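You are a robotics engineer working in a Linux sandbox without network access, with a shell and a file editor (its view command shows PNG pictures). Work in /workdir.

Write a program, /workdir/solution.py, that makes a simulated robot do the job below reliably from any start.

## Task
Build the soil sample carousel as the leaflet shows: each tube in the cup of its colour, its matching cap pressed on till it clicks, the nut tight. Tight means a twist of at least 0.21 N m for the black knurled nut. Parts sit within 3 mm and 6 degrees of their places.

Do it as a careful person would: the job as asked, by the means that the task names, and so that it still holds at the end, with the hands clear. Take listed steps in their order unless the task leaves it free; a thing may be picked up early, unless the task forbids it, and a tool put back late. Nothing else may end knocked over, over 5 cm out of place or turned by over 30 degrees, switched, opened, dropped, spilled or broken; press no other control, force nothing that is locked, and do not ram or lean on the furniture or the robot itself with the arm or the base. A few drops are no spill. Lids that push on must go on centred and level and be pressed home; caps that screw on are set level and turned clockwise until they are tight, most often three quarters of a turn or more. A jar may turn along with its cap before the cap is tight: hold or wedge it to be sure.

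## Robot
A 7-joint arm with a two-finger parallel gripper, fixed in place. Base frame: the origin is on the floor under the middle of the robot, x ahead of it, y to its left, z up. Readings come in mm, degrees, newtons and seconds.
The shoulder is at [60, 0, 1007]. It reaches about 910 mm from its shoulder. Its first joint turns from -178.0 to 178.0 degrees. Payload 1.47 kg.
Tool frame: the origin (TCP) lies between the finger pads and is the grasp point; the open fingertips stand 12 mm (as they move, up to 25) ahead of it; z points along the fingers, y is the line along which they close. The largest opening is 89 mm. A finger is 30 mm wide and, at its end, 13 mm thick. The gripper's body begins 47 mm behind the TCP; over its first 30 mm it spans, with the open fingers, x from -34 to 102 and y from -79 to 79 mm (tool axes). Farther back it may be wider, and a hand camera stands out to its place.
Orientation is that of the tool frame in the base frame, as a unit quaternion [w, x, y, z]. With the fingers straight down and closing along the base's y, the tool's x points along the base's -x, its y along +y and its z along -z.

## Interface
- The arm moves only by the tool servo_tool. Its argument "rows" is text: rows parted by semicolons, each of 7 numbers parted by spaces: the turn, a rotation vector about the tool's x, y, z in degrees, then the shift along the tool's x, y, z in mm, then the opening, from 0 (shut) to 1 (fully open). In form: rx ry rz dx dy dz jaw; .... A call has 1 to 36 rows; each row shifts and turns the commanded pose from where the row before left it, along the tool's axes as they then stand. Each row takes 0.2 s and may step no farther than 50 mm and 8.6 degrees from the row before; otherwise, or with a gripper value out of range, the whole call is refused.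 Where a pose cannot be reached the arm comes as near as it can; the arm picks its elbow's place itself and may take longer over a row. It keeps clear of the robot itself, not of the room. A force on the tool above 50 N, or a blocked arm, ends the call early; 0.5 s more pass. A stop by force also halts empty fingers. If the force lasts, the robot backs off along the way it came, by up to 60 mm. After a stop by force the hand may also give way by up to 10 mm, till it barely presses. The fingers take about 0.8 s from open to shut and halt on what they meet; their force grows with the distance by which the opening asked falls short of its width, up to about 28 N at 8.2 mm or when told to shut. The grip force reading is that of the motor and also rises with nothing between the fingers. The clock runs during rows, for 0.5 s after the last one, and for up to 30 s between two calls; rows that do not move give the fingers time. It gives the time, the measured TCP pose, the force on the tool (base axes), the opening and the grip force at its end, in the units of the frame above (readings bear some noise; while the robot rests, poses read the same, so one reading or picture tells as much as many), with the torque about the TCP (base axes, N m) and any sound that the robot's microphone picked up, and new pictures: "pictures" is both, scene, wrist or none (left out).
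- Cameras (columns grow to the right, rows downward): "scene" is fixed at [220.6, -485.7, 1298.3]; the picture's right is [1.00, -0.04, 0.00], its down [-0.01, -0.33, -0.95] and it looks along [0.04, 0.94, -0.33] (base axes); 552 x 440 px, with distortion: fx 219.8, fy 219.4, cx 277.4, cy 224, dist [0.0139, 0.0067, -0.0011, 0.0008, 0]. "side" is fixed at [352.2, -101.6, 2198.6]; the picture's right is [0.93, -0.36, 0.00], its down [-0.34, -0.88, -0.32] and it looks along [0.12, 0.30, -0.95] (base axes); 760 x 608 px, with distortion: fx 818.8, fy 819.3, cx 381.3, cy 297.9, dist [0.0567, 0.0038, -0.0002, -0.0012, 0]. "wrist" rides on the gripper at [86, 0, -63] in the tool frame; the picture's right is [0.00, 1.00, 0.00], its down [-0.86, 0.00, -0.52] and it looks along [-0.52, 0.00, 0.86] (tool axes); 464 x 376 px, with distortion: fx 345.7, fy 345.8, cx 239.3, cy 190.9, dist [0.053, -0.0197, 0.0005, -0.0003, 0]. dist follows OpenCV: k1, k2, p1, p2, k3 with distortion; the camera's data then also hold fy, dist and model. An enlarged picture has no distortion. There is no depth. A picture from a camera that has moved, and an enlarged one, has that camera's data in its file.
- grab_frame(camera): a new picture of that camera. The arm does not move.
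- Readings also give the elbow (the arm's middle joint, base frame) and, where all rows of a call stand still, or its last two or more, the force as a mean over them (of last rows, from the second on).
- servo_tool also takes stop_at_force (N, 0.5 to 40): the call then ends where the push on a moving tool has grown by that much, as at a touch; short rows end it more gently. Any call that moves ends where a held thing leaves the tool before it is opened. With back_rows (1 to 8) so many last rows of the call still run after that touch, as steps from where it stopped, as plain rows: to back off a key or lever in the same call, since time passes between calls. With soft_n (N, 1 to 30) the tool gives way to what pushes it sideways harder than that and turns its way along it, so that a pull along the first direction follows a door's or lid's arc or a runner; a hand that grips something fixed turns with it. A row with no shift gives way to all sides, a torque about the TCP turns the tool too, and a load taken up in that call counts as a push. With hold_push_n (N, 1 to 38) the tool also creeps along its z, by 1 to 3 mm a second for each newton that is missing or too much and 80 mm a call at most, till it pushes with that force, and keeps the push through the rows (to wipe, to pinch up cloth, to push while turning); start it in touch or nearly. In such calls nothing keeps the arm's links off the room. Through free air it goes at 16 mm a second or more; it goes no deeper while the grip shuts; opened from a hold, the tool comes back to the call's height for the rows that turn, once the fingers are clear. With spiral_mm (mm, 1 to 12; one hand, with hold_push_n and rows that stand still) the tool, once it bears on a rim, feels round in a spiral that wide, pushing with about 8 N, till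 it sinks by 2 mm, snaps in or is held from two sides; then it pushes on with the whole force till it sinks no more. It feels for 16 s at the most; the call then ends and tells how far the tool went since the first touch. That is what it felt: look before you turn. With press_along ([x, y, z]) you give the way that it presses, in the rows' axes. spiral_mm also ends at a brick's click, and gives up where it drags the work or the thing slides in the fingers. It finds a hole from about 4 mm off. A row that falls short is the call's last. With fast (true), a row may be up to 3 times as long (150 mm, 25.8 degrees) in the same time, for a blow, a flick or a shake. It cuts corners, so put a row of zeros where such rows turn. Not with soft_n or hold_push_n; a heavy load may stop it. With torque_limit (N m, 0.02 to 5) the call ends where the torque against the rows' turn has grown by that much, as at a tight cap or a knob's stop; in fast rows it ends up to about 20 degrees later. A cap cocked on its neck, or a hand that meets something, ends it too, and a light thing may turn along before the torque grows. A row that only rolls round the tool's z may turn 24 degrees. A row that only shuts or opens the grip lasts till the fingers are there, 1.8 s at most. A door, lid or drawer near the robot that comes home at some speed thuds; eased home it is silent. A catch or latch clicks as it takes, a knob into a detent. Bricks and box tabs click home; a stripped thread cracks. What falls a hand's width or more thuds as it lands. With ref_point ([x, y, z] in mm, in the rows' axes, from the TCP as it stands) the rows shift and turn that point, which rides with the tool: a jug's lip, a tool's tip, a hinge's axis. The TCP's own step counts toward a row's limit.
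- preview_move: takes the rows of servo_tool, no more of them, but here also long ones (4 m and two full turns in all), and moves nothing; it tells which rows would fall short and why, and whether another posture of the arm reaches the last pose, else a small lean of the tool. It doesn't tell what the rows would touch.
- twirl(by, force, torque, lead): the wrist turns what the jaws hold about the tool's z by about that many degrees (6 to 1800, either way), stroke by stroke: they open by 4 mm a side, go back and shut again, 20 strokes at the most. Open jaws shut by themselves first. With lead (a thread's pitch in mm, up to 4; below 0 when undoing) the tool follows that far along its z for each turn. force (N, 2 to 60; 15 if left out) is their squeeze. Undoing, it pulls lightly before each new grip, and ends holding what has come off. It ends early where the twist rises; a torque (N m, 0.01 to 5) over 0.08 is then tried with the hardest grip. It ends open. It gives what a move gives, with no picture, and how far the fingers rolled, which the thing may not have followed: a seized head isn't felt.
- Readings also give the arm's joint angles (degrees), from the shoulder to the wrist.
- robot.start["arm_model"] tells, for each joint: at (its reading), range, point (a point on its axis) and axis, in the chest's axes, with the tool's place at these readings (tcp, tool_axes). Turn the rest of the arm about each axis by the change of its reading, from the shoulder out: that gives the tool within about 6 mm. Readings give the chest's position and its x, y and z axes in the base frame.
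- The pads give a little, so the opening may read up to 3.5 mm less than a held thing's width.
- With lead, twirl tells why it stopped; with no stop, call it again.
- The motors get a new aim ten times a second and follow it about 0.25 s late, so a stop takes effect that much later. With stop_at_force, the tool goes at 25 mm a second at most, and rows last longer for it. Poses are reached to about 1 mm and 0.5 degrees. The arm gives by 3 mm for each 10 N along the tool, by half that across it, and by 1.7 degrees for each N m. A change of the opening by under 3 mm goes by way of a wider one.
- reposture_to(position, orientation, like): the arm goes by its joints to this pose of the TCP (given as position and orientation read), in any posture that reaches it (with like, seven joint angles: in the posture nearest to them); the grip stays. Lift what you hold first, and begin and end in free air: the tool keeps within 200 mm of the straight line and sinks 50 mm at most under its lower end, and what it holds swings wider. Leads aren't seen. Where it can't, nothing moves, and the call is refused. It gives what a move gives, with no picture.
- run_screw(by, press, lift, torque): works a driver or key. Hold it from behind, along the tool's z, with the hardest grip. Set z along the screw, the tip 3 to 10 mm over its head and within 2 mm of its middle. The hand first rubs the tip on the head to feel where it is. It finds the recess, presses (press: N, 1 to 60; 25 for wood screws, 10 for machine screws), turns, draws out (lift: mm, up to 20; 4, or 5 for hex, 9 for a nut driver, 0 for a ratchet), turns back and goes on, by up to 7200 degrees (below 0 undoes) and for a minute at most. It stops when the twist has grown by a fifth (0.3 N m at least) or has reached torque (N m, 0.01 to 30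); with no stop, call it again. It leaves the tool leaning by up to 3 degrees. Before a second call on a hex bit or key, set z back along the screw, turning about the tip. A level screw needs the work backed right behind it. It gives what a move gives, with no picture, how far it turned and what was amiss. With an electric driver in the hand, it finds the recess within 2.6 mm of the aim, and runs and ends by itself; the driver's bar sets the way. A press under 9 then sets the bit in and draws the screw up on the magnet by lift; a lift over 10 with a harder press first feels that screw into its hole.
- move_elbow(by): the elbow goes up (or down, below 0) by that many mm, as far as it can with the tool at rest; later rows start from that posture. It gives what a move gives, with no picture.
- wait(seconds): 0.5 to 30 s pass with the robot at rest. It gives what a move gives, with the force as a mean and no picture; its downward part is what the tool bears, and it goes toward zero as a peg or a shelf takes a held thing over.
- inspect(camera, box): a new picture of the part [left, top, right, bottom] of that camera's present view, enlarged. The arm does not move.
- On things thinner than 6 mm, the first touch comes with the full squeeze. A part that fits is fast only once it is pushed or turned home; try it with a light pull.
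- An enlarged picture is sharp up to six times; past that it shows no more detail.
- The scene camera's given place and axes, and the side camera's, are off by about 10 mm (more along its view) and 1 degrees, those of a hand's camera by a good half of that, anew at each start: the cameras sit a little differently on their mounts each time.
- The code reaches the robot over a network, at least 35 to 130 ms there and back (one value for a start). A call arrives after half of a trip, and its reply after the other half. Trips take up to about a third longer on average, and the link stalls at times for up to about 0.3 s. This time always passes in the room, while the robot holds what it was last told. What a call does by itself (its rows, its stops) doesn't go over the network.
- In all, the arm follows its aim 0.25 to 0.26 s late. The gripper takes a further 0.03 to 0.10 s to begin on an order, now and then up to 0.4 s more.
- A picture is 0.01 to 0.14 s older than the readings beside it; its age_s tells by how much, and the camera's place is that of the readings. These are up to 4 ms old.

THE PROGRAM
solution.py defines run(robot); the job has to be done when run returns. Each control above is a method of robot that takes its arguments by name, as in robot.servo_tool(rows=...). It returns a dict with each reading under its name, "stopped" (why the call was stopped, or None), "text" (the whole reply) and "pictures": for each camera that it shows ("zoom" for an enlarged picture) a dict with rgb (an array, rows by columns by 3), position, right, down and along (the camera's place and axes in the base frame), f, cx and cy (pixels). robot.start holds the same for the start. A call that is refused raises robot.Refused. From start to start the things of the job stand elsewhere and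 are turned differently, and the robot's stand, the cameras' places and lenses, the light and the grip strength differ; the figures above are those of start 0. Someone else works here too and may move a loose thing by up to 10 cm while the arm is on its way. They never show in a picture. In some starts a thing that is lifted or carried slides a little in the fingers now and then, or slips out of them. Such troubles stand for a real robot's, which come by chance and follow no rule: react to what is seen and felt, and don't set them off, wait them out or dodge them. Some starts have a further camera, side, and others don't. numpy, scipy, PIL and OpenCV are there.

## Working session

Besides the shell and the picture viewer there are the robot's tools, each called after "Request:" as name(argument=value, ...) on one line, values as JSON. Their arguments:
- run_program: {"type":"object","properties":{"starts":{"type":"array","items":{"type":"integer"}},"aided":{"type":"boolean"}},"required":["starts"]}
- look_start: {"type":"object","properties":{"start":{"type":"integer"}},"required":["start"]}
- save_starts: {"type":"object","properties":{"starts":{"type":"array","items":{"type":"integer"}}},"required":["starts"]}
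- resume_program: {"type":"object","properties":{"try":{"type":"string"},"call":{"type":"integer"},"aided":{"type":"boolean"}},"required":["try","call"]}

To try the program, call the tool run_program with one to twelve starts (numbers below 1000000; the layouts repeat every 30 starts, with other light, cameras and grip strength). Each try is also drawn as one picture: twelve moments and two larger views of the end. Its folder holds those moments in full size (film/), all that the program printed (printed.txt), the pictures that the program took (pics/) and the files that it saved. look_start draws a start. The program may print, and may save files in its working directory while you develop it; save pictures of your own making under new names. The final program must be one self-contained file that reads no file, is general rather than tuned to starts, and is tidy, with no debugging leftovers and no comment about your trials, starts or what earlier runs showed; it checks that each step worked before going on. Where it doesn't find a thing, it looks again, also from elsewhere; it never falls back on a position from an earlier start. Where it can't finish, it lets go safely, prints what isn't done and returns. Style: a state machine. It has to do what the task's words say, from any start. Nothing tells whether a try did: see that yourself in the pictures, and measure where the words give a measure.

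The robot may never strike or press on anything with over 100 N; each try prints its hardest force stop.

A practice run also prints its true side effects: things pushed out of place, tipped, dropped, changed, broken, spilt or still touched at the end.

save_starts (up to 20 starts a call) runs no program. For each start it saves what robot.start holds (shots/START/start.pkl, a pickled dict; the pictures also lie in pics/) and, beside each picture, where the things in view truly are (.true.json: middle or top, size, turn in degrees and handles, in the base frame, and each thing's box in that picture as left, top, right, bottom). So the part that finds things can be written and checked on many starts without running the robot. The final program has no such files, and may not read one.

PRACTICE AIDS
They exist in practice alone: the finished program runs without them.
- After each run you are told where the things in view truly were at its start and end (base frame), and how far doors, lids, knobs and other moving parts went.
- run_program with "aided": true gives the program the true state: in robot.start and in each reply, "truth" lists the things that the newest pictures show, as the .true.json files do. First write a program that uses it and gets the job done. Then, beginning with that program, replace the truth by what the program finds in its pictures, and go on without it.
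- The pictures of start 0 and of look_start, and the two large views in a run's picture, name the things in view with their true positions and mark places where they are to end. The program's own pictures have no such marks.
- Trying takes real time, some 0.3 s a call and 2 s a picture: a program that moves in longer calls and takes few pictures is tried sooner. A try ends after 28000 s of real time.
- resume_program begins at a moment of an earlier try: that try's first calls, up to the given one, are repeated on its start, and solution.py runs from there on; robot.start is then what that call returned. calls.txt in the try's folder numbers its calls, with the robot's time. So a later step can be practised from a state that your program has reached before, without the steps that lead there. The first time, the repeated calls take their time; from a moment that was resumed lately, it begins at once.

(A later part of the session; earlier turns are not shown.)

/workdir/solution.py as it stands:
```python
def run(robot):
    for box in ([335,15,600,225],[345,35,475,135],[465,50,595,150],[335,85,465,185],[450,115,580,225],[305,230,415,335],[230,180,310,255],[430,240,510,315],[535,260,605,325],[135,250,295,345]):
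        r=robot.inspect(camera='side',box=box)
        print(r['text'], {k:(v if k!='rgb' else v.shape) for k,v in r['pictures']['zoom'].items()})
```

View /workdir/pics/side_0.png

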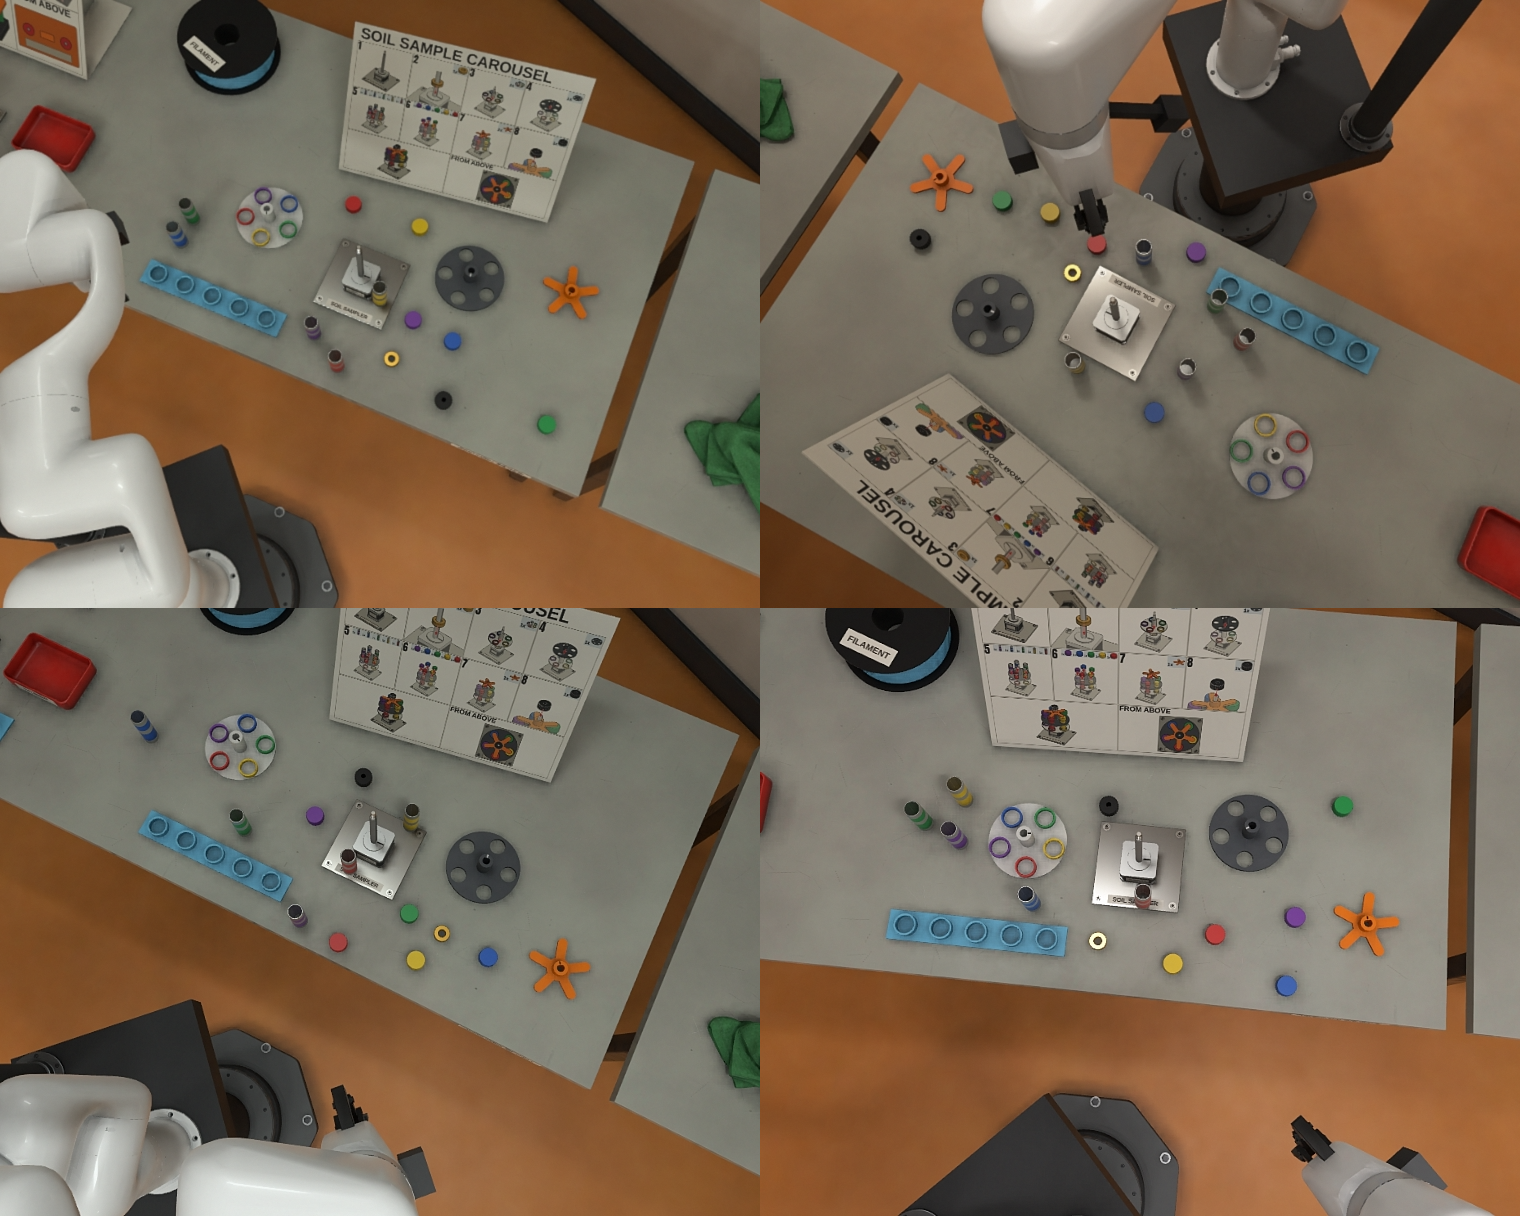

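View /workdir/pics/side_4.png

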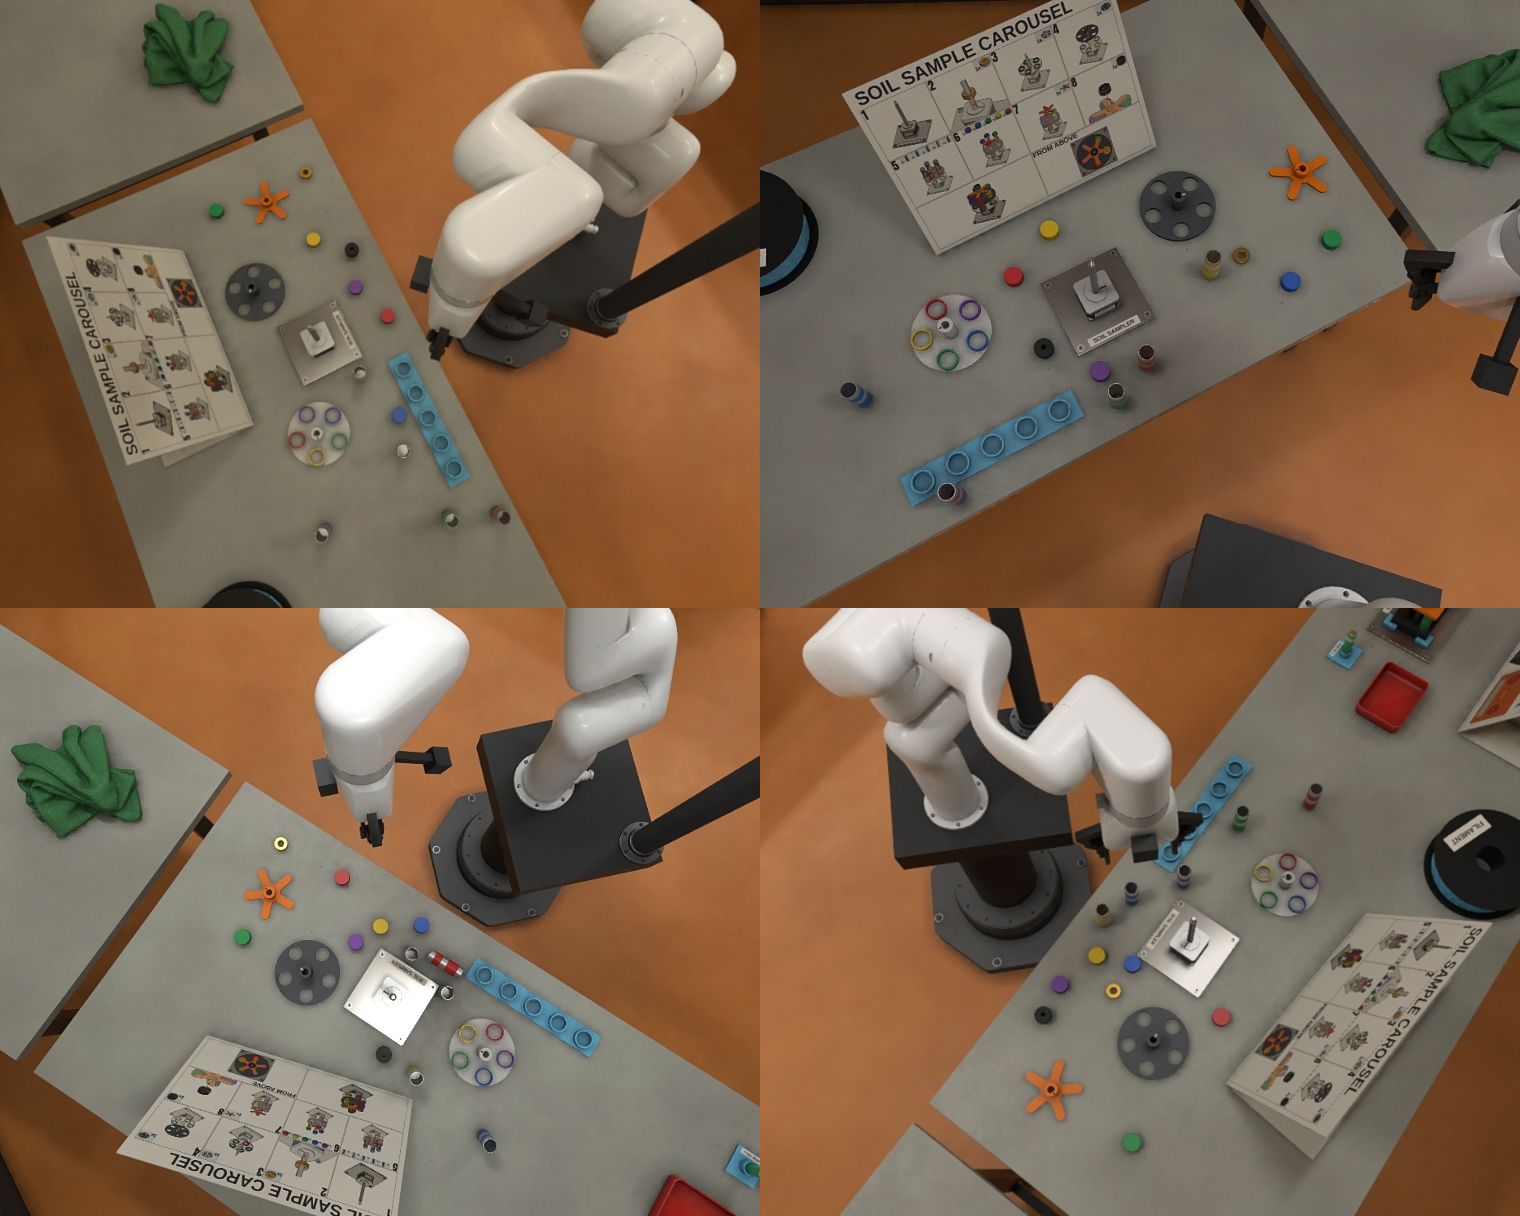

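```bash
cd /workdir; python3 - <<'E'
import json,glob,numpy as np
for i in range(20):
    th={}
    for c in ('scene','wrist','side'):
        for t in json.load(open(f'shots/{i}/pics/000_{c}.true.json'))['things']: th[t['name']]=t
    odd=[(n,t['centre'],t['size'],t['yaw'],t['tilt'],t['foot_top_z']) for n,t in th.items() if t['tilt'] or t['foot_top_z'][0]!=740]
    P=np.array([t['centre'] for t in th.values()])
    r=np.hypot(P[:,0]-60,P[:,1]); a=np.degrees(np.arctan2(P[:,1],P[:,0]-60))
    print(i,len(th),'r',r.min().round(),r.max().round(),list(th)[r.argmax()],'az',a.min().round(),a.max().round(),[th[n]['yaw'] for n in ('white cup plate','grey guide plate','orange star keeper')], [th[n]['size'][0] for n in ('white cup plate','grey guide plate','orange star keeper','red sample tube')])
    for o in odd: print('     ',o)
E
```

```text
0 15 r 437.0 829.0 orange star keeper az 3.0 76.0 [-112.0, -124.0, -142.0] [128.0, 130.0, 103.0, 26.0]
      ('yellow sample tube', [520.0, 358.0, 783.0], [26.0, 26.0, 75.0], 5.0, 0, [746.0, 821.0])
1 15 r 346.0 658.0 white cup plate az 5.0 75.0 [-80.0, 134.0, 19.0] [128.0, 130.0, 103.0, 26.0]
2 15 r 425.0 718.0 blue sample tube az 5.0 77.0 [-69.0, 54.0, 77.0] [128.0, 130.0, 103.0, 26.0]
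      ('red sample tube', [486.0, 347.0, 783.0], [26.0, 26.0, 75.0], 166.0, 0, [746.0, 821.0])
      ('yellow sample tube', [612.0, 388.0, 783.0], [26.0, 26.0, 75.0], 27.0, 0, [746.0, 821.0])
3 15 r 455.0 812.0 green tube cap az 8.0 72.0 [-40.0, 167.0, 57.0] [128.0, 130.0, 103.0, 26.0]
      ('red sample tube', [469.0, 354.0, 783.0], [26.0, 26.0, 75.0], 36.0, 0, [746.0, 821.0])
4 15 r 443.0 829.0 purple sample tube az 8.0 94.0 [124.0, 98.0, -40.0] [128.0, 130.0, 103.0, 26.0]
5 15 r 451.0 774.0 blue sample tube az 13.0 88.0 [142.0, -66.0, 122.0] [128.0, 130.0, 103.0, 26.0]
6 15 r 399.0 721.0 blue sample tube az 2.0 66.0 [-46.0, -51.0, -60.0] [128.0, 130.0, 103.0, 26.0]
      ('red sample tube', [348.0, 329.0, 753.0], [26.0, 26.0, 75.0], -134.0, 90, [737.0, 768.0])
7 15 r 390.0 742.0 green tube cap az 11.0 80.0 [-109.0, 138.0, 31.0] [128.0, 130.0, 103.0, 26.0]
8 15 r 374.0 751.0 orange star keeper az -2.0 63.0 [47.0, 133.0, -28.0] [128.0, 130.0, 103.0, 26.0]
      ('red sample tube', [551.0, 251.0, 783.0], [26.0, 26.0, 75.0], 133.0, 0, [746.0, 821.0])
      ('purple sample tube', [428.0, 269.0, 753.0], [26.0, 26.0, 75.0], -124.0, 90, [737.0, 768.0])
9 15 r 454.0 787.0 orange star keeper az 2.0 72.0 [-71.0, -37.0, -90.0] [128.0, 130.0, 103.0, 26.0]
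      ('yellow sample tube', [598.0, 336.0, 783.0], [26.0, 26.0, 75.0], -126.0, 0, [746.0, 821.0])
10 15 r 414.0 725.0 orange star keeper az 6.0 85.0 [170.0, -125.0, -48.0] [128.0, 130.0, 103.0, 26.0]
11 15 r 412.0 741.0 green sample tube az -45.0 25.0 [-88.0, -88.0, 17.0] [128.0, 130.0, 103.0, 26.0]
      ('blue sample tube', [709.0, -194.0, 758.0], [26.0, 26.0, 75.0], -158.0, 82, [736.0, 780.0])
      ('purple sample tube', [596.0, -46.0, 783.0], [26.0, 26.0, 75.0], -21.0, 0, [746.0, 821.0])
12 15 r 418.0 768.0 green sample tube az 17.0 96.0 [141.0, -33.0, 85.0] [128.0, 130.0, 103.0, 26.0]
      ('yellow sample tube', [379.0, 510.0, 783.0], [26.0, 26.0, 75.0], 45.0, 0, [746.0, 821.0])
13 15 r 367.0 637.0 black knurled nut az -49.0 19.0 [28.0, -87.0, 87.0] [128.0, 130.0, 103.0, 26.0]
      ('yellow sample tube', [595.0, -242.0, 758.0], [26.0, 26.0, 75.0], -171.0, 82, [734.0, 781.0])
14 15 r 341.0 703.0 green sample tube az 3.0 91.0 [-170.0, -30.0, -128.0] [128.0, 130.0, 103.0, 26.0]
15 15 r 417.0 838.0 green tube cap az 9.0 87.0 [120.0, -45.0, -169.0] [128.0, 130.0, 103.0, 26.0]
      ('yellow sample tube', [420.0, 391.0, 783.0], [26.0, 26.0, 75.0], -85.0, 0, [746.0, 821.0])
      ('blue sample tube', [452.0, 288.0, 753.0], [26.0, 26.0, 75.0], -46.0, 90, [734.0, 771.0])
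16 15 r 238.0 657.0 red sample tube az -34.0 65.0 [-85.0, 89.0, -131.0] [128.0, 130.0, 103.0, 26.0]
      ('blue sample tube', [292.0, 499.0, 753.0], [26.0, 26.0, 75.0], -173.0, 90, [738.0, 768.0])
17 15 r 348.0 777.0 green tube cap az -50.0 42.0 [-67.0, 177.0, -106.0] [128.0, 130.0, 103.0, 26.0]
18 15 r 460.0 795.0 orange star keeper az 15.0 71.0 [136.0, 88.0, 136.0] [128.0, 130.0, 103.0, 26.0]
      ('red sample tube', [349.0, 480.0, 753.0], [26.0, 26.0, 75.0], -32.0, 90, [735.0, 771.0])
19 15 r 426.0 767.0 green sample tube az 17.0 92.0 [124.0, -46.0, -17.0] [128.0, 130.0, 103.0, 26.0]
```

View /workdir/pics/side_8.png

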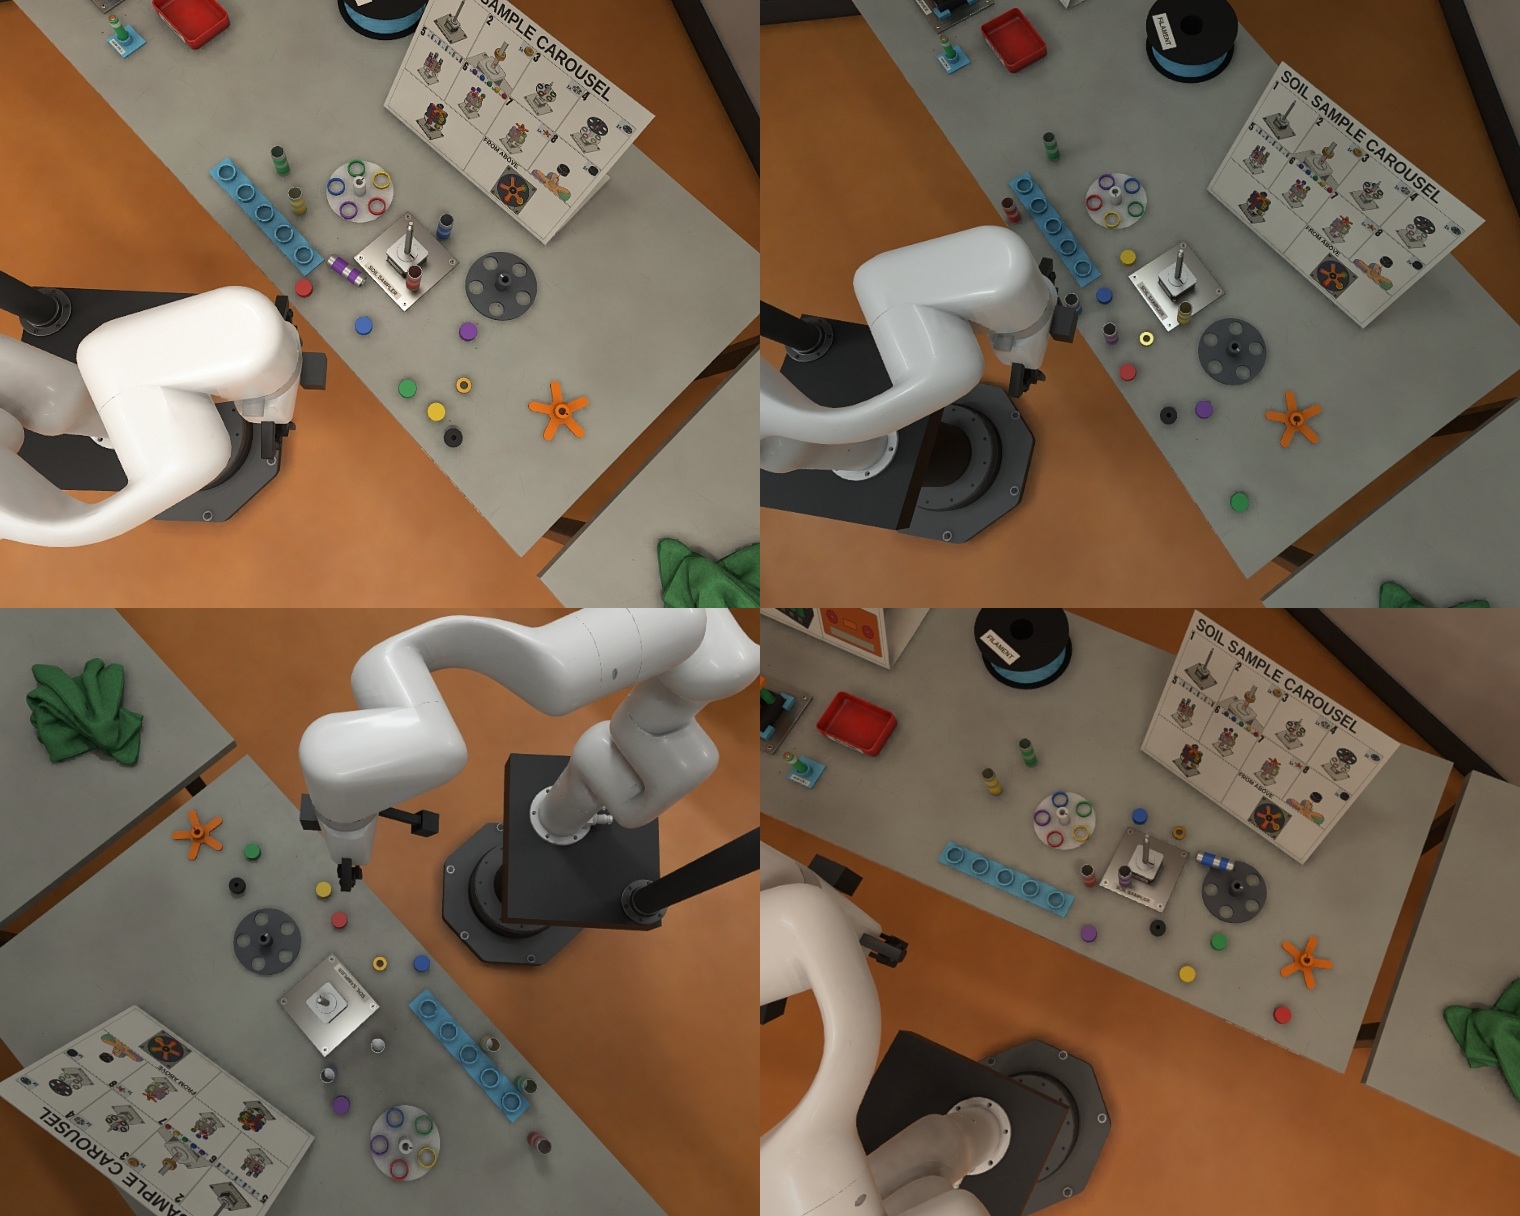

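View /workdir/pics/side_12.png

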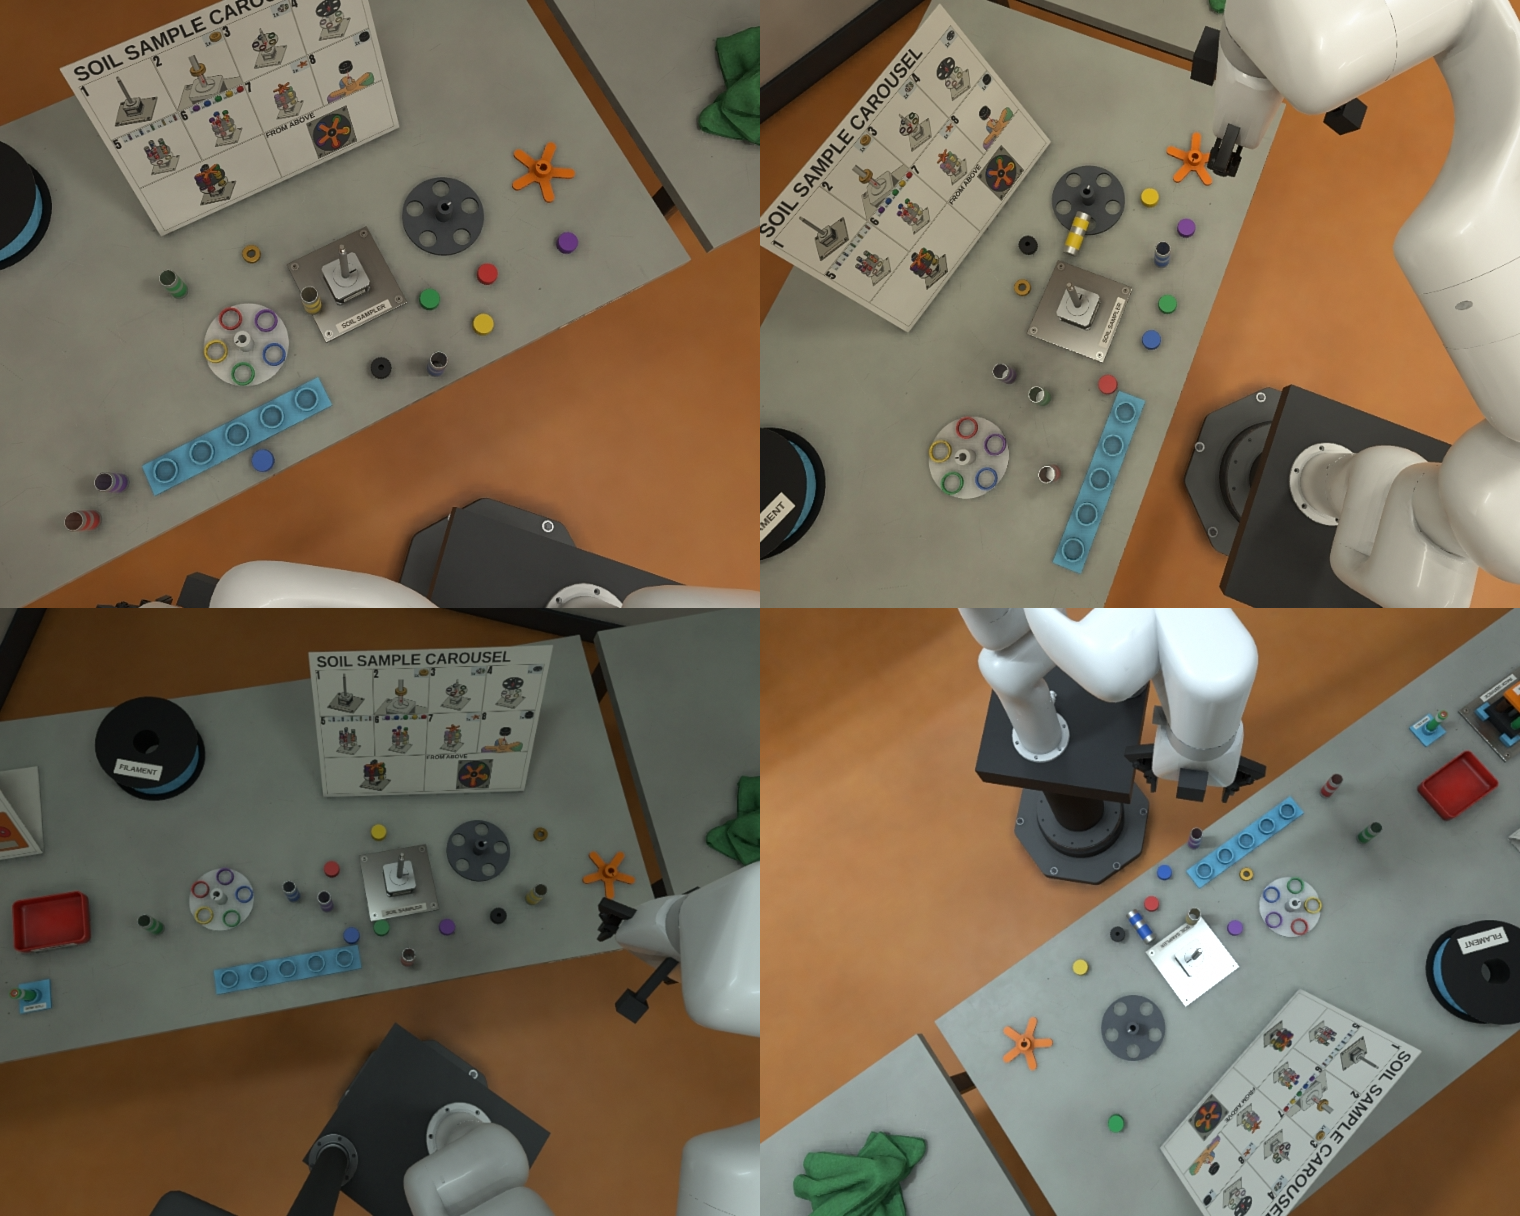

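View /workdir/pics/side_16.png

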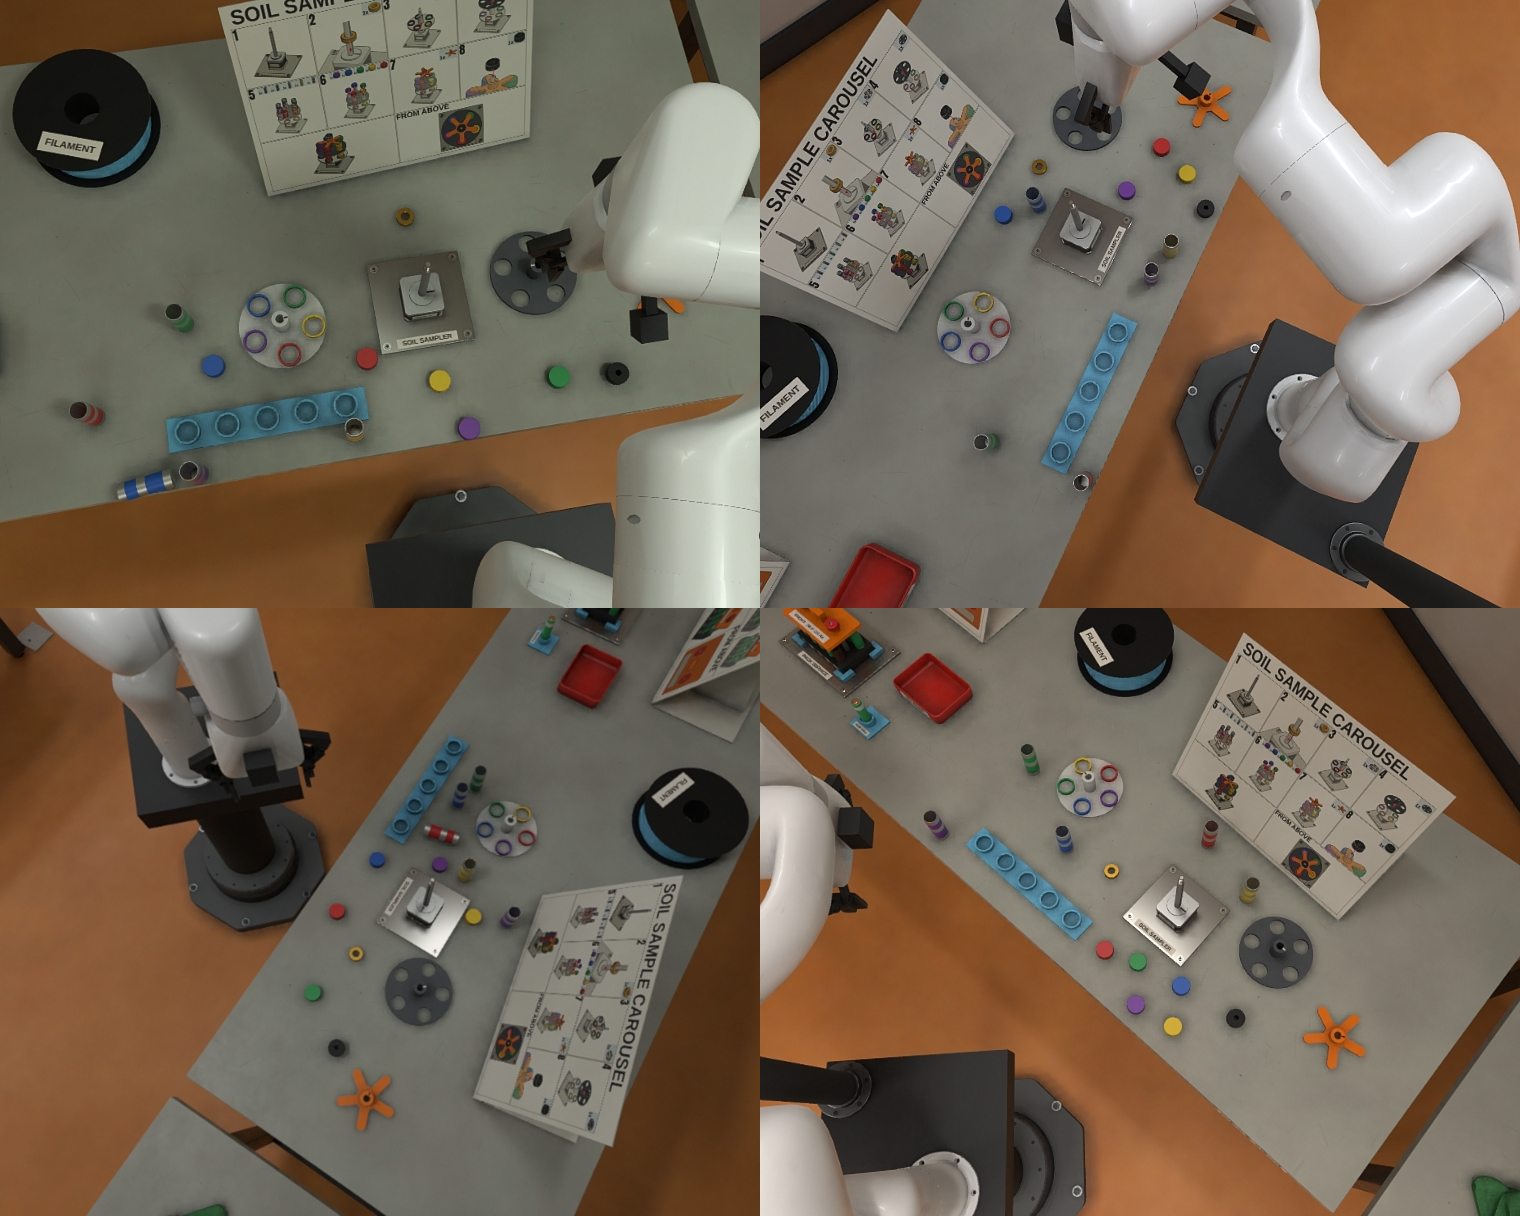

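```bash
mkdir -p /workdir/dev && cd /workdir
cat > dev/mini.py <<'E'
import numpy as np, pickle, time
from scipy.spatial.transform import Rotation as Rot
def Rq(q): return Rot.from_quat([q[1],q[2],q[3],q[0]]).as_matrix()
def tool(yaw, tilt=0., roll=0.):
    """yaw: heading the camera looks toward (camera sits behind); tilt>0 points fingers toward heading"""
    return Rot.from_euler('z',yaw,degrees=True).as_matrix()@Rot.from_euler('y',-tilt,degrees=True).as_matrix()@Rot.from_euler('x',roll,degrees=True).as_matrix()@np.diag([-1.,1,-1])
class Mini:
    def __init__(s,robot):
        s.r=robot; s.last=robot.start; s.R=Rq(s.last['orientation']); s.p=np.array(s.last['position']); s.jaw=s.last['opening']/89; s.jaw=min(1,s.jaw); s.log=[]
    def rows(s,p,R,step=40,ang=8):
        rv=Rot.from_matrix(s.R.T@R).as_rotvec(degrees=True); d=np.array(p)-s.p
        n=int(max(1,np.ceil(np.linalg.norm(d)/step),np.ceil(np.linalg.norm(rv)/ang)))
        out=[]; Rc=s.R
        for i in range(n):
            out.append([*(rv/n),*(Rc.T@d/n),s.jaw]); Rc=Rc@Rot.from_rotvec(rv/n,degrees=True).as_matrix()
        return out
    def send(s,rows,**k):
        t=time.time()
        s.last=s.r.servo_tool(rows=';'.join(' '.join('%.4f'%v for v in r) for r in rows),**k)
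        s.dt=time.time()-t
        return s.last
    def go(s,p,R=None,step=40,ang=8,tag='',**k):
        R=s.R if R is None else R
        rows=s.rows(p,R,step,ang)
        for i in range(0,len(rows),36): s.send(rows[i:i+36],**k)
        s.p=np.array(p,float); s.R=R; s.show(tag)
        return s.last
    def show(s,tag=''):
        l=s.last
        e=np.array(l['position'])-s.p; er=Rot.from_matrix(Rq(l['orientation'])@s.R.T).as_rotvec(degrees=True)
        print(tag,'t',l['clock'],'p',l['position'],'err',e.round(1),er.round(2),'F',l['contact_force'],'T',l['wrist_torque'],'op',l['opening'],l['finger_force'],'q',l['joint angles'],'stop',l['stopped'],{k:v for k,v in l.items() if k not in('clock','position','orientation','contact_force','wrist_torque','opening','finger_force','joint angles','stopped','text','pictures','truth','elbow','chest position','chest axes')})
    def grip(s,w,n=1):
        s.jaw=w/89; s.send([[0,0,0,0,0,0,s.jaw]]*n); s.show('grip')
    def keep(s,r,tag):
        pic=list(r['pictures'].values())[0]; s.log.append(dict(tag=tag,pic=pic,R=s.R.copy(),p=s.p.copy(),read={k:v for k,v in s.last.items() if k!='pictures'})); return pic
    def snap(s,tag=''):
        return s.keep(s.r.grab_frame(camera='wrist'),tag)
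    def zoom(s,box,tag='',cam='wrist'):
        return s.keep(s.r.inspect(camera=cam,box=[int(b) for b in box]),tag)
    def zoomat(s,P,rad,tag=''):
        c=s.p+s.R@[86,0,-63]; A=np.array([[0,1,0],[-.8560,0,-.5170],[-.5170,0,.8560]])@s.R.T
        v=A@(np.array(P)-c); u=345.7*v[:2]/v[2]+[239.3,190.9]; r=345.7*rad/v[2]
        return s.zoom([max(0,u[0]-r*1.234),max(0,u[1]-r),min(464,u[0]+r*1.234),min(376,u[1]+r)],tag)
    def view(s,P,dist,yaw,tilt=0,roll=0,**k):
        R=tool(yaw,tilt,roll); c=np.array(P)-dist*(R@[-.517,0,.856]); return s.go(c-R@[86,0,-63],R,**k)
    def save(s): pickle.dump(s.log,open('log.pkl','wb'))
E
cat dev/mini.py > solution.py; cat >> solution.py <<'E'
def run(robot):
    m=Mini(robot)
    t=time.time(); r=robot.grab_frame(camera='wrist'); print(time.time()-t, r.keys(), r['text'])
    P=[386,595,760]
    m.go([300,450,1050],tool(50),tag='a'); print(m.last['text'], m.dt)
    for yaw,tilt,d in ((50,0,250),(120,0,250),(-20,0,250),(50,-25,250),(50,15,300),(170,-15,250)):
        m.view(P,d,yaw,tilt,tag='plate'); m.snap('plate'); m.zoomat(P,75,'platez')
    B=[485,395,830]
    m.go([400,480,1020],tool(90))
    for yaw,tilt,d in ((40,0,250),(110,0,250),(-30,0,250),(40,-25,250),(40,20,250)):
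        m.view(B,d,yaw,tilt,tag='base'); m.snap('base'); m.zoomat(B,80,'basez')
    m.go(m.p+[0,0,60],tool(40))
    for w in (60,40,30,20,0):
        m.grip(w); m.snap('grip%d'%w)
    r=robot.preview_move(rows='0 0 0 -400 0 0 1'); print(r)
    m.save()
E
```

```text
(no output)
```

Request:
run_program(starts=[0], aided=true)

```text
start 0: the program ran to its end; ended at 45 s after 48 calls; force stops 0; side effects: none; picture: runs/005_start0/film.png
truly, at the start (base frame, mm): brass collar middle [499.0, 246.0, 744.0], turned -73.0 degrees; white cup plate middle [386.0, 595.0, 762.0], turned -112.0 degrees; grey guide plate middle [694.0, 337.0, 761.0], turned -124.0 degrees; orange star keeper middle [853.0, 243.0, 750.0], turned -142.0 degrees; red sample tube middle [403.0, 271.0, 777.0], turned -142.0 degrees; yellow sample tube middle [520.0, 358.0, 783.0], turned 5.0 degrees; green sample tube middle [248.0, 646.0, 777.0], turned -167.0 degrees; blue sample tube middle [213.0, 610.0, 777.0], turned -71.0 degrees; purple sample tube middle [385.0, 344.0, 777.0], turned 92.0 degrees; red tube cap middle [545.0, 559.0, 747.0], turned -15.0 degrees; yellow tube cap middle [646.0, 467.0, 747.0], turned -116.0 degrees; green tube cap middle [708.0, 33.0, 747.0], turned -120.0 degrees; blue tube cap middle [615.0, 235.0, 747.0], turned 176.0 degrees; purple tube cap middle [563.0, 299.0, 747.0], turned -3.0 degrees; black knurled nut middle [555.0, 139.0, 750.0], turned 157.0 degrees
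truly, at the end (base frame, mm): brass collar middle [499.0, 246.0, 744.0], turned -73.0 degrees; white cup plate middle [386.0, 595.0, 762.0], turned -112.0 degrees; grey guide plate middle [694.0, 337.0, 761.0], turned -124.0 degrees; orange star keeper middle [853.0, 243.0, 750.0], turned -142.0 degrees; red sample tube middle [403.0, 271.0, 777.0], turned -142.0 degrees; yellow sample tube middle [520.0, 358.0, 783.0], turned 5.0 degrees; green sample tube middle [248.0, 646.0, 777.0], turned -167.0 degrees; blue sample tube middle [213.0, 610.0, 777.0], turned -71.0 degrees; purple sample tube middle [385.0, 344.0, 777.0], turned 92.0 degrees; red tube cap middle [545.0, 559.0, 747.0], turned -15.0 degrees; yellow tube cap middle [646.0, 467.0, 747.0], turned -116.0 degrees; green tube cap middle [708.0, 33.0, 747.0], turned -120.0 degrees; blue tube cap middle [615.0, 235.0, 747.0], turned 176.0 degrees; purple tube cap middle [563.0, 299.0, 747.0], turned -3.0 degrees; black knurled nut middle [555.0, 139.0, 750.0], turned 157.0 degrees; scrap tray middle [50.0, 905.0, 755.0], turned -45.0 degrees
], "joints allow a turn about the tool's z of": [160.0, -180.0]}
{'stopped': None, 'text': 'every row is in reach', 'every row is in reach': '', 'truth': [{'name': 'brass collar', 'centre': [499.0, 246.0, 744.0], 'size': [28.0, 28.0, 9.0], 'yaw': -73.0, 'tilt': 0, 'foot_top_z': [740.0, 749.0]}, {'name': 'white cup plate', 'centre': [386.0, 595.0, 762.0], 'size': [128.0, 128.0, 44.0], 'yaw': -112.0, 'tilt': 0, 'foot_top_z': [740.0, 784.0]}, {'name': 'grey guide plate', 'centre': [694.0, 337.0, 761.0], 'size': [130.0, 130.0, 42.0], 'yaw': -124.0, 'tilt': 0, 'foot_top_z': [740.0, 782.0]}, {'name': 'orange star keeper', 'centre': [853.0, 243.0, 750.0], 'size': [103.0, 99.0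, 20.0], 'yaw': -142.0, 'tilt': 0, 'foot_top_z': [740.0, 760.0]}, {'name': 'red sample tube', 'centre': [403.0, 271.0, 777.0], 'size': [26.0, 26.0, 75.0], 'yaw': -142.0, 'tilt': 0, 'foot_top_z': [740.0, 815.0]}, {'name': 'yellow sample tube', 'centre': [520.0, 358.0, 783.0], 'size': [26.0, 26.0, 75.0], 'yaw': 5.0, 'tilt': 0, 'foot_top_z': [746.0, 821.0]}, {'name': 'green sample tube', 'centre': [248.0, 646.0, 777.0], 'size': [26.0, 26.0, 75.0], 'yaw': -167.0, 'tilt': 0, 'foot_top_z': [740.0, 815.0]}, {'name': 'blue sample tube', 'centre': [213.0, 610.0, 777.0], 'size': [26.0, 26.0, 75.0], 'yaw': -71.0, 'tilt': 0, 'foot_top_z': [740.0, 815.0]}, {'name': 'purple sample tube', 'centre': [385.0, 344.0, 777.0], 'size': [26.0, 26.0, 75.0], 'yaw': 92.0, 'tilt': 0, 'foot_top_z': [740.0, 815.0]}, {'name': 'red tube cap', 'centre': [545.0, 559.0, 747.0], 'size': [32.0, 32.0, 14.0], 'yaw': -15.0, 'tilt': 0, 'foot_top_z': [740.0, 754.0]}, {'name': 'yellow tube cap', 'centre': [646.0, 467.0, 747.0], 'size': [32.0, 32.0, 14.0], 'yaw': -116.0, 'tilt': 0, 'foot_top_z': [740.0, 754.0]}, {'name': 'green tube cap', 'centre': [708.0, 33.0, 747.0], 'size': [32.0, 32.0, 14.0], 'yaw': -120.0, 'tilt': 0, 'foot_top_z': [740.0, 754.0]}, {'name': 'blue tube cap', 'centre': [615.0, 235.0, 747.0], 'size': [32.0, 32.0, 14.0], 'yaw': 176.0, 'tilt': 0, 'foot_top_z': [740.0, 754.0]}, {'name': 'purple tube cap', 'centre': [563.0, 299.0, 747.0], 'size': [32.0, 32.0, 14.0], 'yaw': -3.0, 'tilt': 0, 'foot_top_z': [740.0, 754.0]}, {'name': 'black knurled nut', 'centre': [555.0, 139.0, 750.0], 'size': [32.0, 32.0, 20.0], 'yaw': 157.0, 'tilt': 0, 'foot_top_z': [740.0, 760.0]}, {'name': 'scrap tray', 'centre': [50.0, 905.0, 755.0], 'size': [130.0, 100.0, 30.0], 'yaw': -45.0, 'tilt': 0, 'foot_top_z': [740.0, 770.0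]}], 'pictures': {}}
```

```bash
cd /workdir; d=$(ls -d runs/*/ | tail -1); echo $d; ls $d; cat $d/printed.txt | cut -c1-400
```

```text
runs/005_start0/
calls.txt
film
film.png
log.pkl
pics
printed.txt
solution.py
1.190197229385376 dict_keys(['stopped', 'text', 'taken', 'truth', 'pictures']) taken
a t 2.2 p [300.2, 450.8, 1051.1] err [0.2 0.8 1.1] [0.21 0.1  0.31] F [-0.5, 0.8, 0.3] T [-0.03, -0.01, 0.01] op 88.9 0.0 q [69.1, 6.1, -7.7, 95.9, 1.0, 77.9, -169.0] stop None {"joints allow a turn about the tool's z of": [340.0, 0.0]}
clock: 2.2
position: [300.2, 450.8, 1051.1]
orientation: [0.0, -0.425, 0.905, 0.002]
contact_force: [-0.5, 0.8, 0.3]
wrist_torque: [-0.03, -0.01, 0.01]
opening: 88.9
finger_force: 0.0
joint angles: [69.1, 6.1, -7.7, 95.9, 1.0, 77.9, -169.0]
elbow: [94.0, 73.9, 1289.9]
joints allow a turn about the tool's z of: [340.0, 0.0]
chest position: [0.1, -0.0, 1007.1]
chest axes: [[1.0, 0.0, 0.0], [0.0, 1.0, -0.0001], [0.0, 0.0001, 1.0]] 0.8177709579467773
plate t 4.5 p [358.4, 561.0, 911.3] err [ 0.2 -0.9  0.3] [0.1  0.05 0.05] F [0.1, 0.1, -0.6] T [-0.04, -0.01, -0.01] op 88.9 0.1 q [67.4, 35.6, -7.7, 76.7, 4.9, 67.9, -170.8] stop None {"joints allow a turn about the tool's z of": [360.0, -10.0]}
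plate t 7.4 p [381.1, 560.0, 911.3] err [-26.5   2.5   0.3] [  0.04  -0.16 -33.97] F [-0.1, 0.1, 0.0] T [0.01, -0.03, 0.01] op 88.9 0.1 q [22.1, 83.0, 105.6, 67.7, -89.5, 107.1, -175.2] stop None {'out of reach, approached as far as the arm can': 'row 5 (row 5: joint 7 at its end (1 is at the shoulder); short by 2.0 mm and 3.0 degrees)', "joints allow a turn about the tool's z of": [350.0, 0.0]}
plate t 12.7 p [361.4, 637.5, 910.4] err [16.  27.7 -0.6] [ 1.100e-01 -2.000e-02 -3.426e+01] F [-0.4, -0.5, -0.8] T [-0.04, 0.0, -0.05] op 88.9 0.0 q [51.6, 78.3, 99.8, 25.4, -93.9, 104.7, -48.3] stop None {"joints allow a turn about the tool's z of": [220.0, -120.0]}
plate t 14.2 p [367.7, 631.7, 911.5] err [-34.1  17.8  -3.6] [ -0.74 -24.16 -92.58] F [-0.1, 0.3, 0.6] T [-0.03, 0.0, -0.03] op 88.9 0.0 q [53.1, 78.8, 106.5, 19.7, -97.7, 106.0, -62.1] stop None {'out of reach, approached as far as the arm can': 'row 2 (row 2: the arm is stretched; short by 3.0 mm and 4.0 degrees)', "joints allow a turn about the tool's z of": [240.0, -110.0]}
plate t 15.3 p [367.0, 631.1, 912.0] err [ 56.1 125.7 -17.3] [ -3.21  20.67 -93.54] F [0.7, 0.1, -1.2] T [0.01, -0.03, -0.01] op 88.9 0.1 q [53.6, 78.6, 106.2, 18.8, -97.6, 106.1, -62.3] stop None {'out of reach, approached as far as the arm can': 'row 1 (row 1: the arm is stretched; short by 27.0 mm and 8.0 degrees)', "joints allow a turn about the tool's z of": [240.0, -110.0]}
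plate t 18.9 p [422.6, 570.5, 875.6] err [ 33.9 -24.  -41.4] [   0.75   15.95 -123.58] F [-0.1, 0.3, 0.3] T [-0.05, 0.01, -0.01] op 88.9 0.1 q [43.0, 83.3, 113.0, 20.2, -94.2, 110.3, -160.8] stop None {'out of reach, approached as far as the arm can': 'row 13 (row 13: the arm is stretched; short by 7.0 mm and 8.0 degrees)', "joints allow a turn about the tool's z of": [340.0, -10.0]}
 t 22.0 p [333.0, 602.8, 995.6] err [-67.  122.8 -24.4] [   0.9    15.64 -123.92] F [0.4, -0.7, -0.2] T [0.0, 0.02, -0.03] op 88.9 0.0 q [26.9, 84.1, 119.2, 65.8, -92.0, 107.0, -51.1] stop None {"joints allow a turn about the tool's z of": [220.0, -120.0]}
base t 24.0 p [206.1, 630.7, 972.7] err [-245.8  263.5   -8.3] [   0.69   15.38 -123.7 ] F [0.2, 0.2, 0.4] T [-0.02, 0.02, -0.02] op 88.9 0.0 q [32.6, 87.0, 117.1, 76.5, -92.2, 104.5, 13.7] stop None {"joints allow a turn about the tool's z of": [160.0, -180.0]}
base t 26.9 p [169.2, 598.2, 969.7] err [-330.6  243.8  -11.3] [   0.72   15.98 -123.47] F [0.2, 0.1, -0.4] T [0.0, 0.01, 0.0] op 88.9 0.1 q [27.8, 89.5, 117.7, 89.4, -90.3, 104.8, -48.7] stop None {"joints allow a turn about the tool's z of": [220.0, -120.0]}
base t 31.5 p [250.1, 607.2, 964.1] err [-197.4  190.6  -16.9] [   0.57   15.74 -123.8 ] F [0.1, -0.7, 0.5] T [0.0, 0.05, 0.01] op 88.9 0.0 q [26.6, 90.2, 118.9, 80.3, -93.2, 105.8, 80.8] stop None {"joints allow a turn about the tool's z of": [90.0, -250.0]}
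base t 34.6 p [213.0, 563.1, 963.0] err [-290.9  152.3  -22.1] [   0.91   15.47 -123.77] F [-1.4, -0.5, 0.2] T [-0.02, 0.01, 0.01] op 88.9 0.0 q [0.2, 99.2, 111.3, 119.0, -98.0, 77.2, 22.1] stop None {"joints allow a turn about the tool's z of": [150.0, -190.0]}
base t 36.9 p [201.4, 663.8, 960.6] err [-212.9  328.1    3.5] [   3.63   23.1  -122.98] F [0.2, -0.1, -0.8] T [0.03, -0.02, 0.01] op 88.9 0.1 q [66.3, 72.5, 95.9, 19.8, -85.2, 110.4, -7.9] stop None {'out of reach, approached as far as the arm can': 'row 6 (row 6: the arm is stretched; short by 19.0 mm and 7.0 degrees)', "joints allow a turn about the tool's z of": [180.0, -170.0]}
 t 38.6 p [208.2, 645.3, 1017.0] err [-2.061e+02  3.096e+02 -1.000e-01] [   3.7    23.28 -123.27] F [0.4, 0.0, -0.2] T [-0.02, 0.0, 0.05] op 88.9 0.1 q [28.1, 76.2, 108.1, 76.4, -80.1, 91.2, 13.1] stop None {"joints allow a turn about the tool's z of": [160.0, -180.0]}
grip t 39.9 p [207.9, 645.4, 1017.0] err [-2.064e+02  3.097e+02 -1.000e-01] [   3.7    23.28 -123.27] F [-0.6, 0.2, 0.2] T [-0.01, 0.0, 0.0] op 60.2 0.0 q [28.1, 76.2, 108.1, 76.3, -80.0, 91.2, 13.1] stop None {'mean force': [0.16, 0.02, 0.0], "joints allow a turn about the tool's z of": [160.0, -180.0]}
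grip t 41.0 p [207.9, 645.4, 1017.0] err [-2.064e+02  3.097e+02 -1.000e-01] [   3.7    23.28 -123.27] F [-0.6, -0.1, -0.1] T [0.01, -0.02, 0.01] op 40.0 0.0 q [28.1, 76.2, 108.1, 76.3, -80.0, 91.2, 13.1] stop None {'mean force': [0.13, 0.14, -0.14], "joints allow a turn about the tool's z of": [160.0, -180.0]}
grip t 42.1 p [207.9, 645.4, 1017.0] err [-2.064e+02  3.097e+02 -1.000e-01] [   3.7    23.28 -123.27] F [0.8, -0.1, -0.2] T [0.02, 0.03, 0.02] op 30.1 0.0 q [28.1, 76.2, 108.1, 76.3, -80.0, 91.2, 13.1] stop None {'mean force': [0.18, -0.12, -0.25], "joints allow a turn about the tool's z of": [160.0, -180.0]}
grip t 43.3 p [207.9, 645.4, 1017.0] err [-2.064e+02  3.097e+02 -1.000e-01] [   3.7    23.28 -123.27] F [0.6, 0.4, -0.1] T [0.0, 0.02, -0.04] op 19.9 0.0 q [28.1, 76.2, 108.1, 76.3, -80.0, 91.2, 13.1] stop None {'mean force': [0.15, 0.56, -0.03], "joints allow a turn about the tool's z of": [160.0, -180.0]}
grip t 44.6 p [207.9, 645.4, 1017.0] err [-2.064e+02  3.097e+02 -1.000e-01] [   3.7    23.28 -123.27] F [0.4, -0.1, 0.2] T [0.0, 0.01, -0.02] op 0.0 22.8 q [28.1, 76.2, 108.1, 76.3, -80.0, 91.2, 13.1] stop None {'mean force': [0.07, 0.31, 0.02], "joints allow a turn about the tool's z of": [160.0, -180.0]}
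{'stopped': None, 'text': 'every row is in reach', 'every row is in reach': '', 'truth': [{'name': 'brass collar', 'centre': [499.0, 246.0, 744.0], 'size': [28.0, 28.0, 9.0], 'yaw': -73.0, 'tilt': 0, 'foot_top_z': [740.0, 749.0]}, {'name': 'white cup plate', 'centre': [386.0, 595.0, 762.0], 'size': [128.0, 128.0, 44.0], 'yaw': -112.0, 'tilt': 0, 'foot_top_z': [740.0, 784.0]}, {'name': 'grey guide 
```

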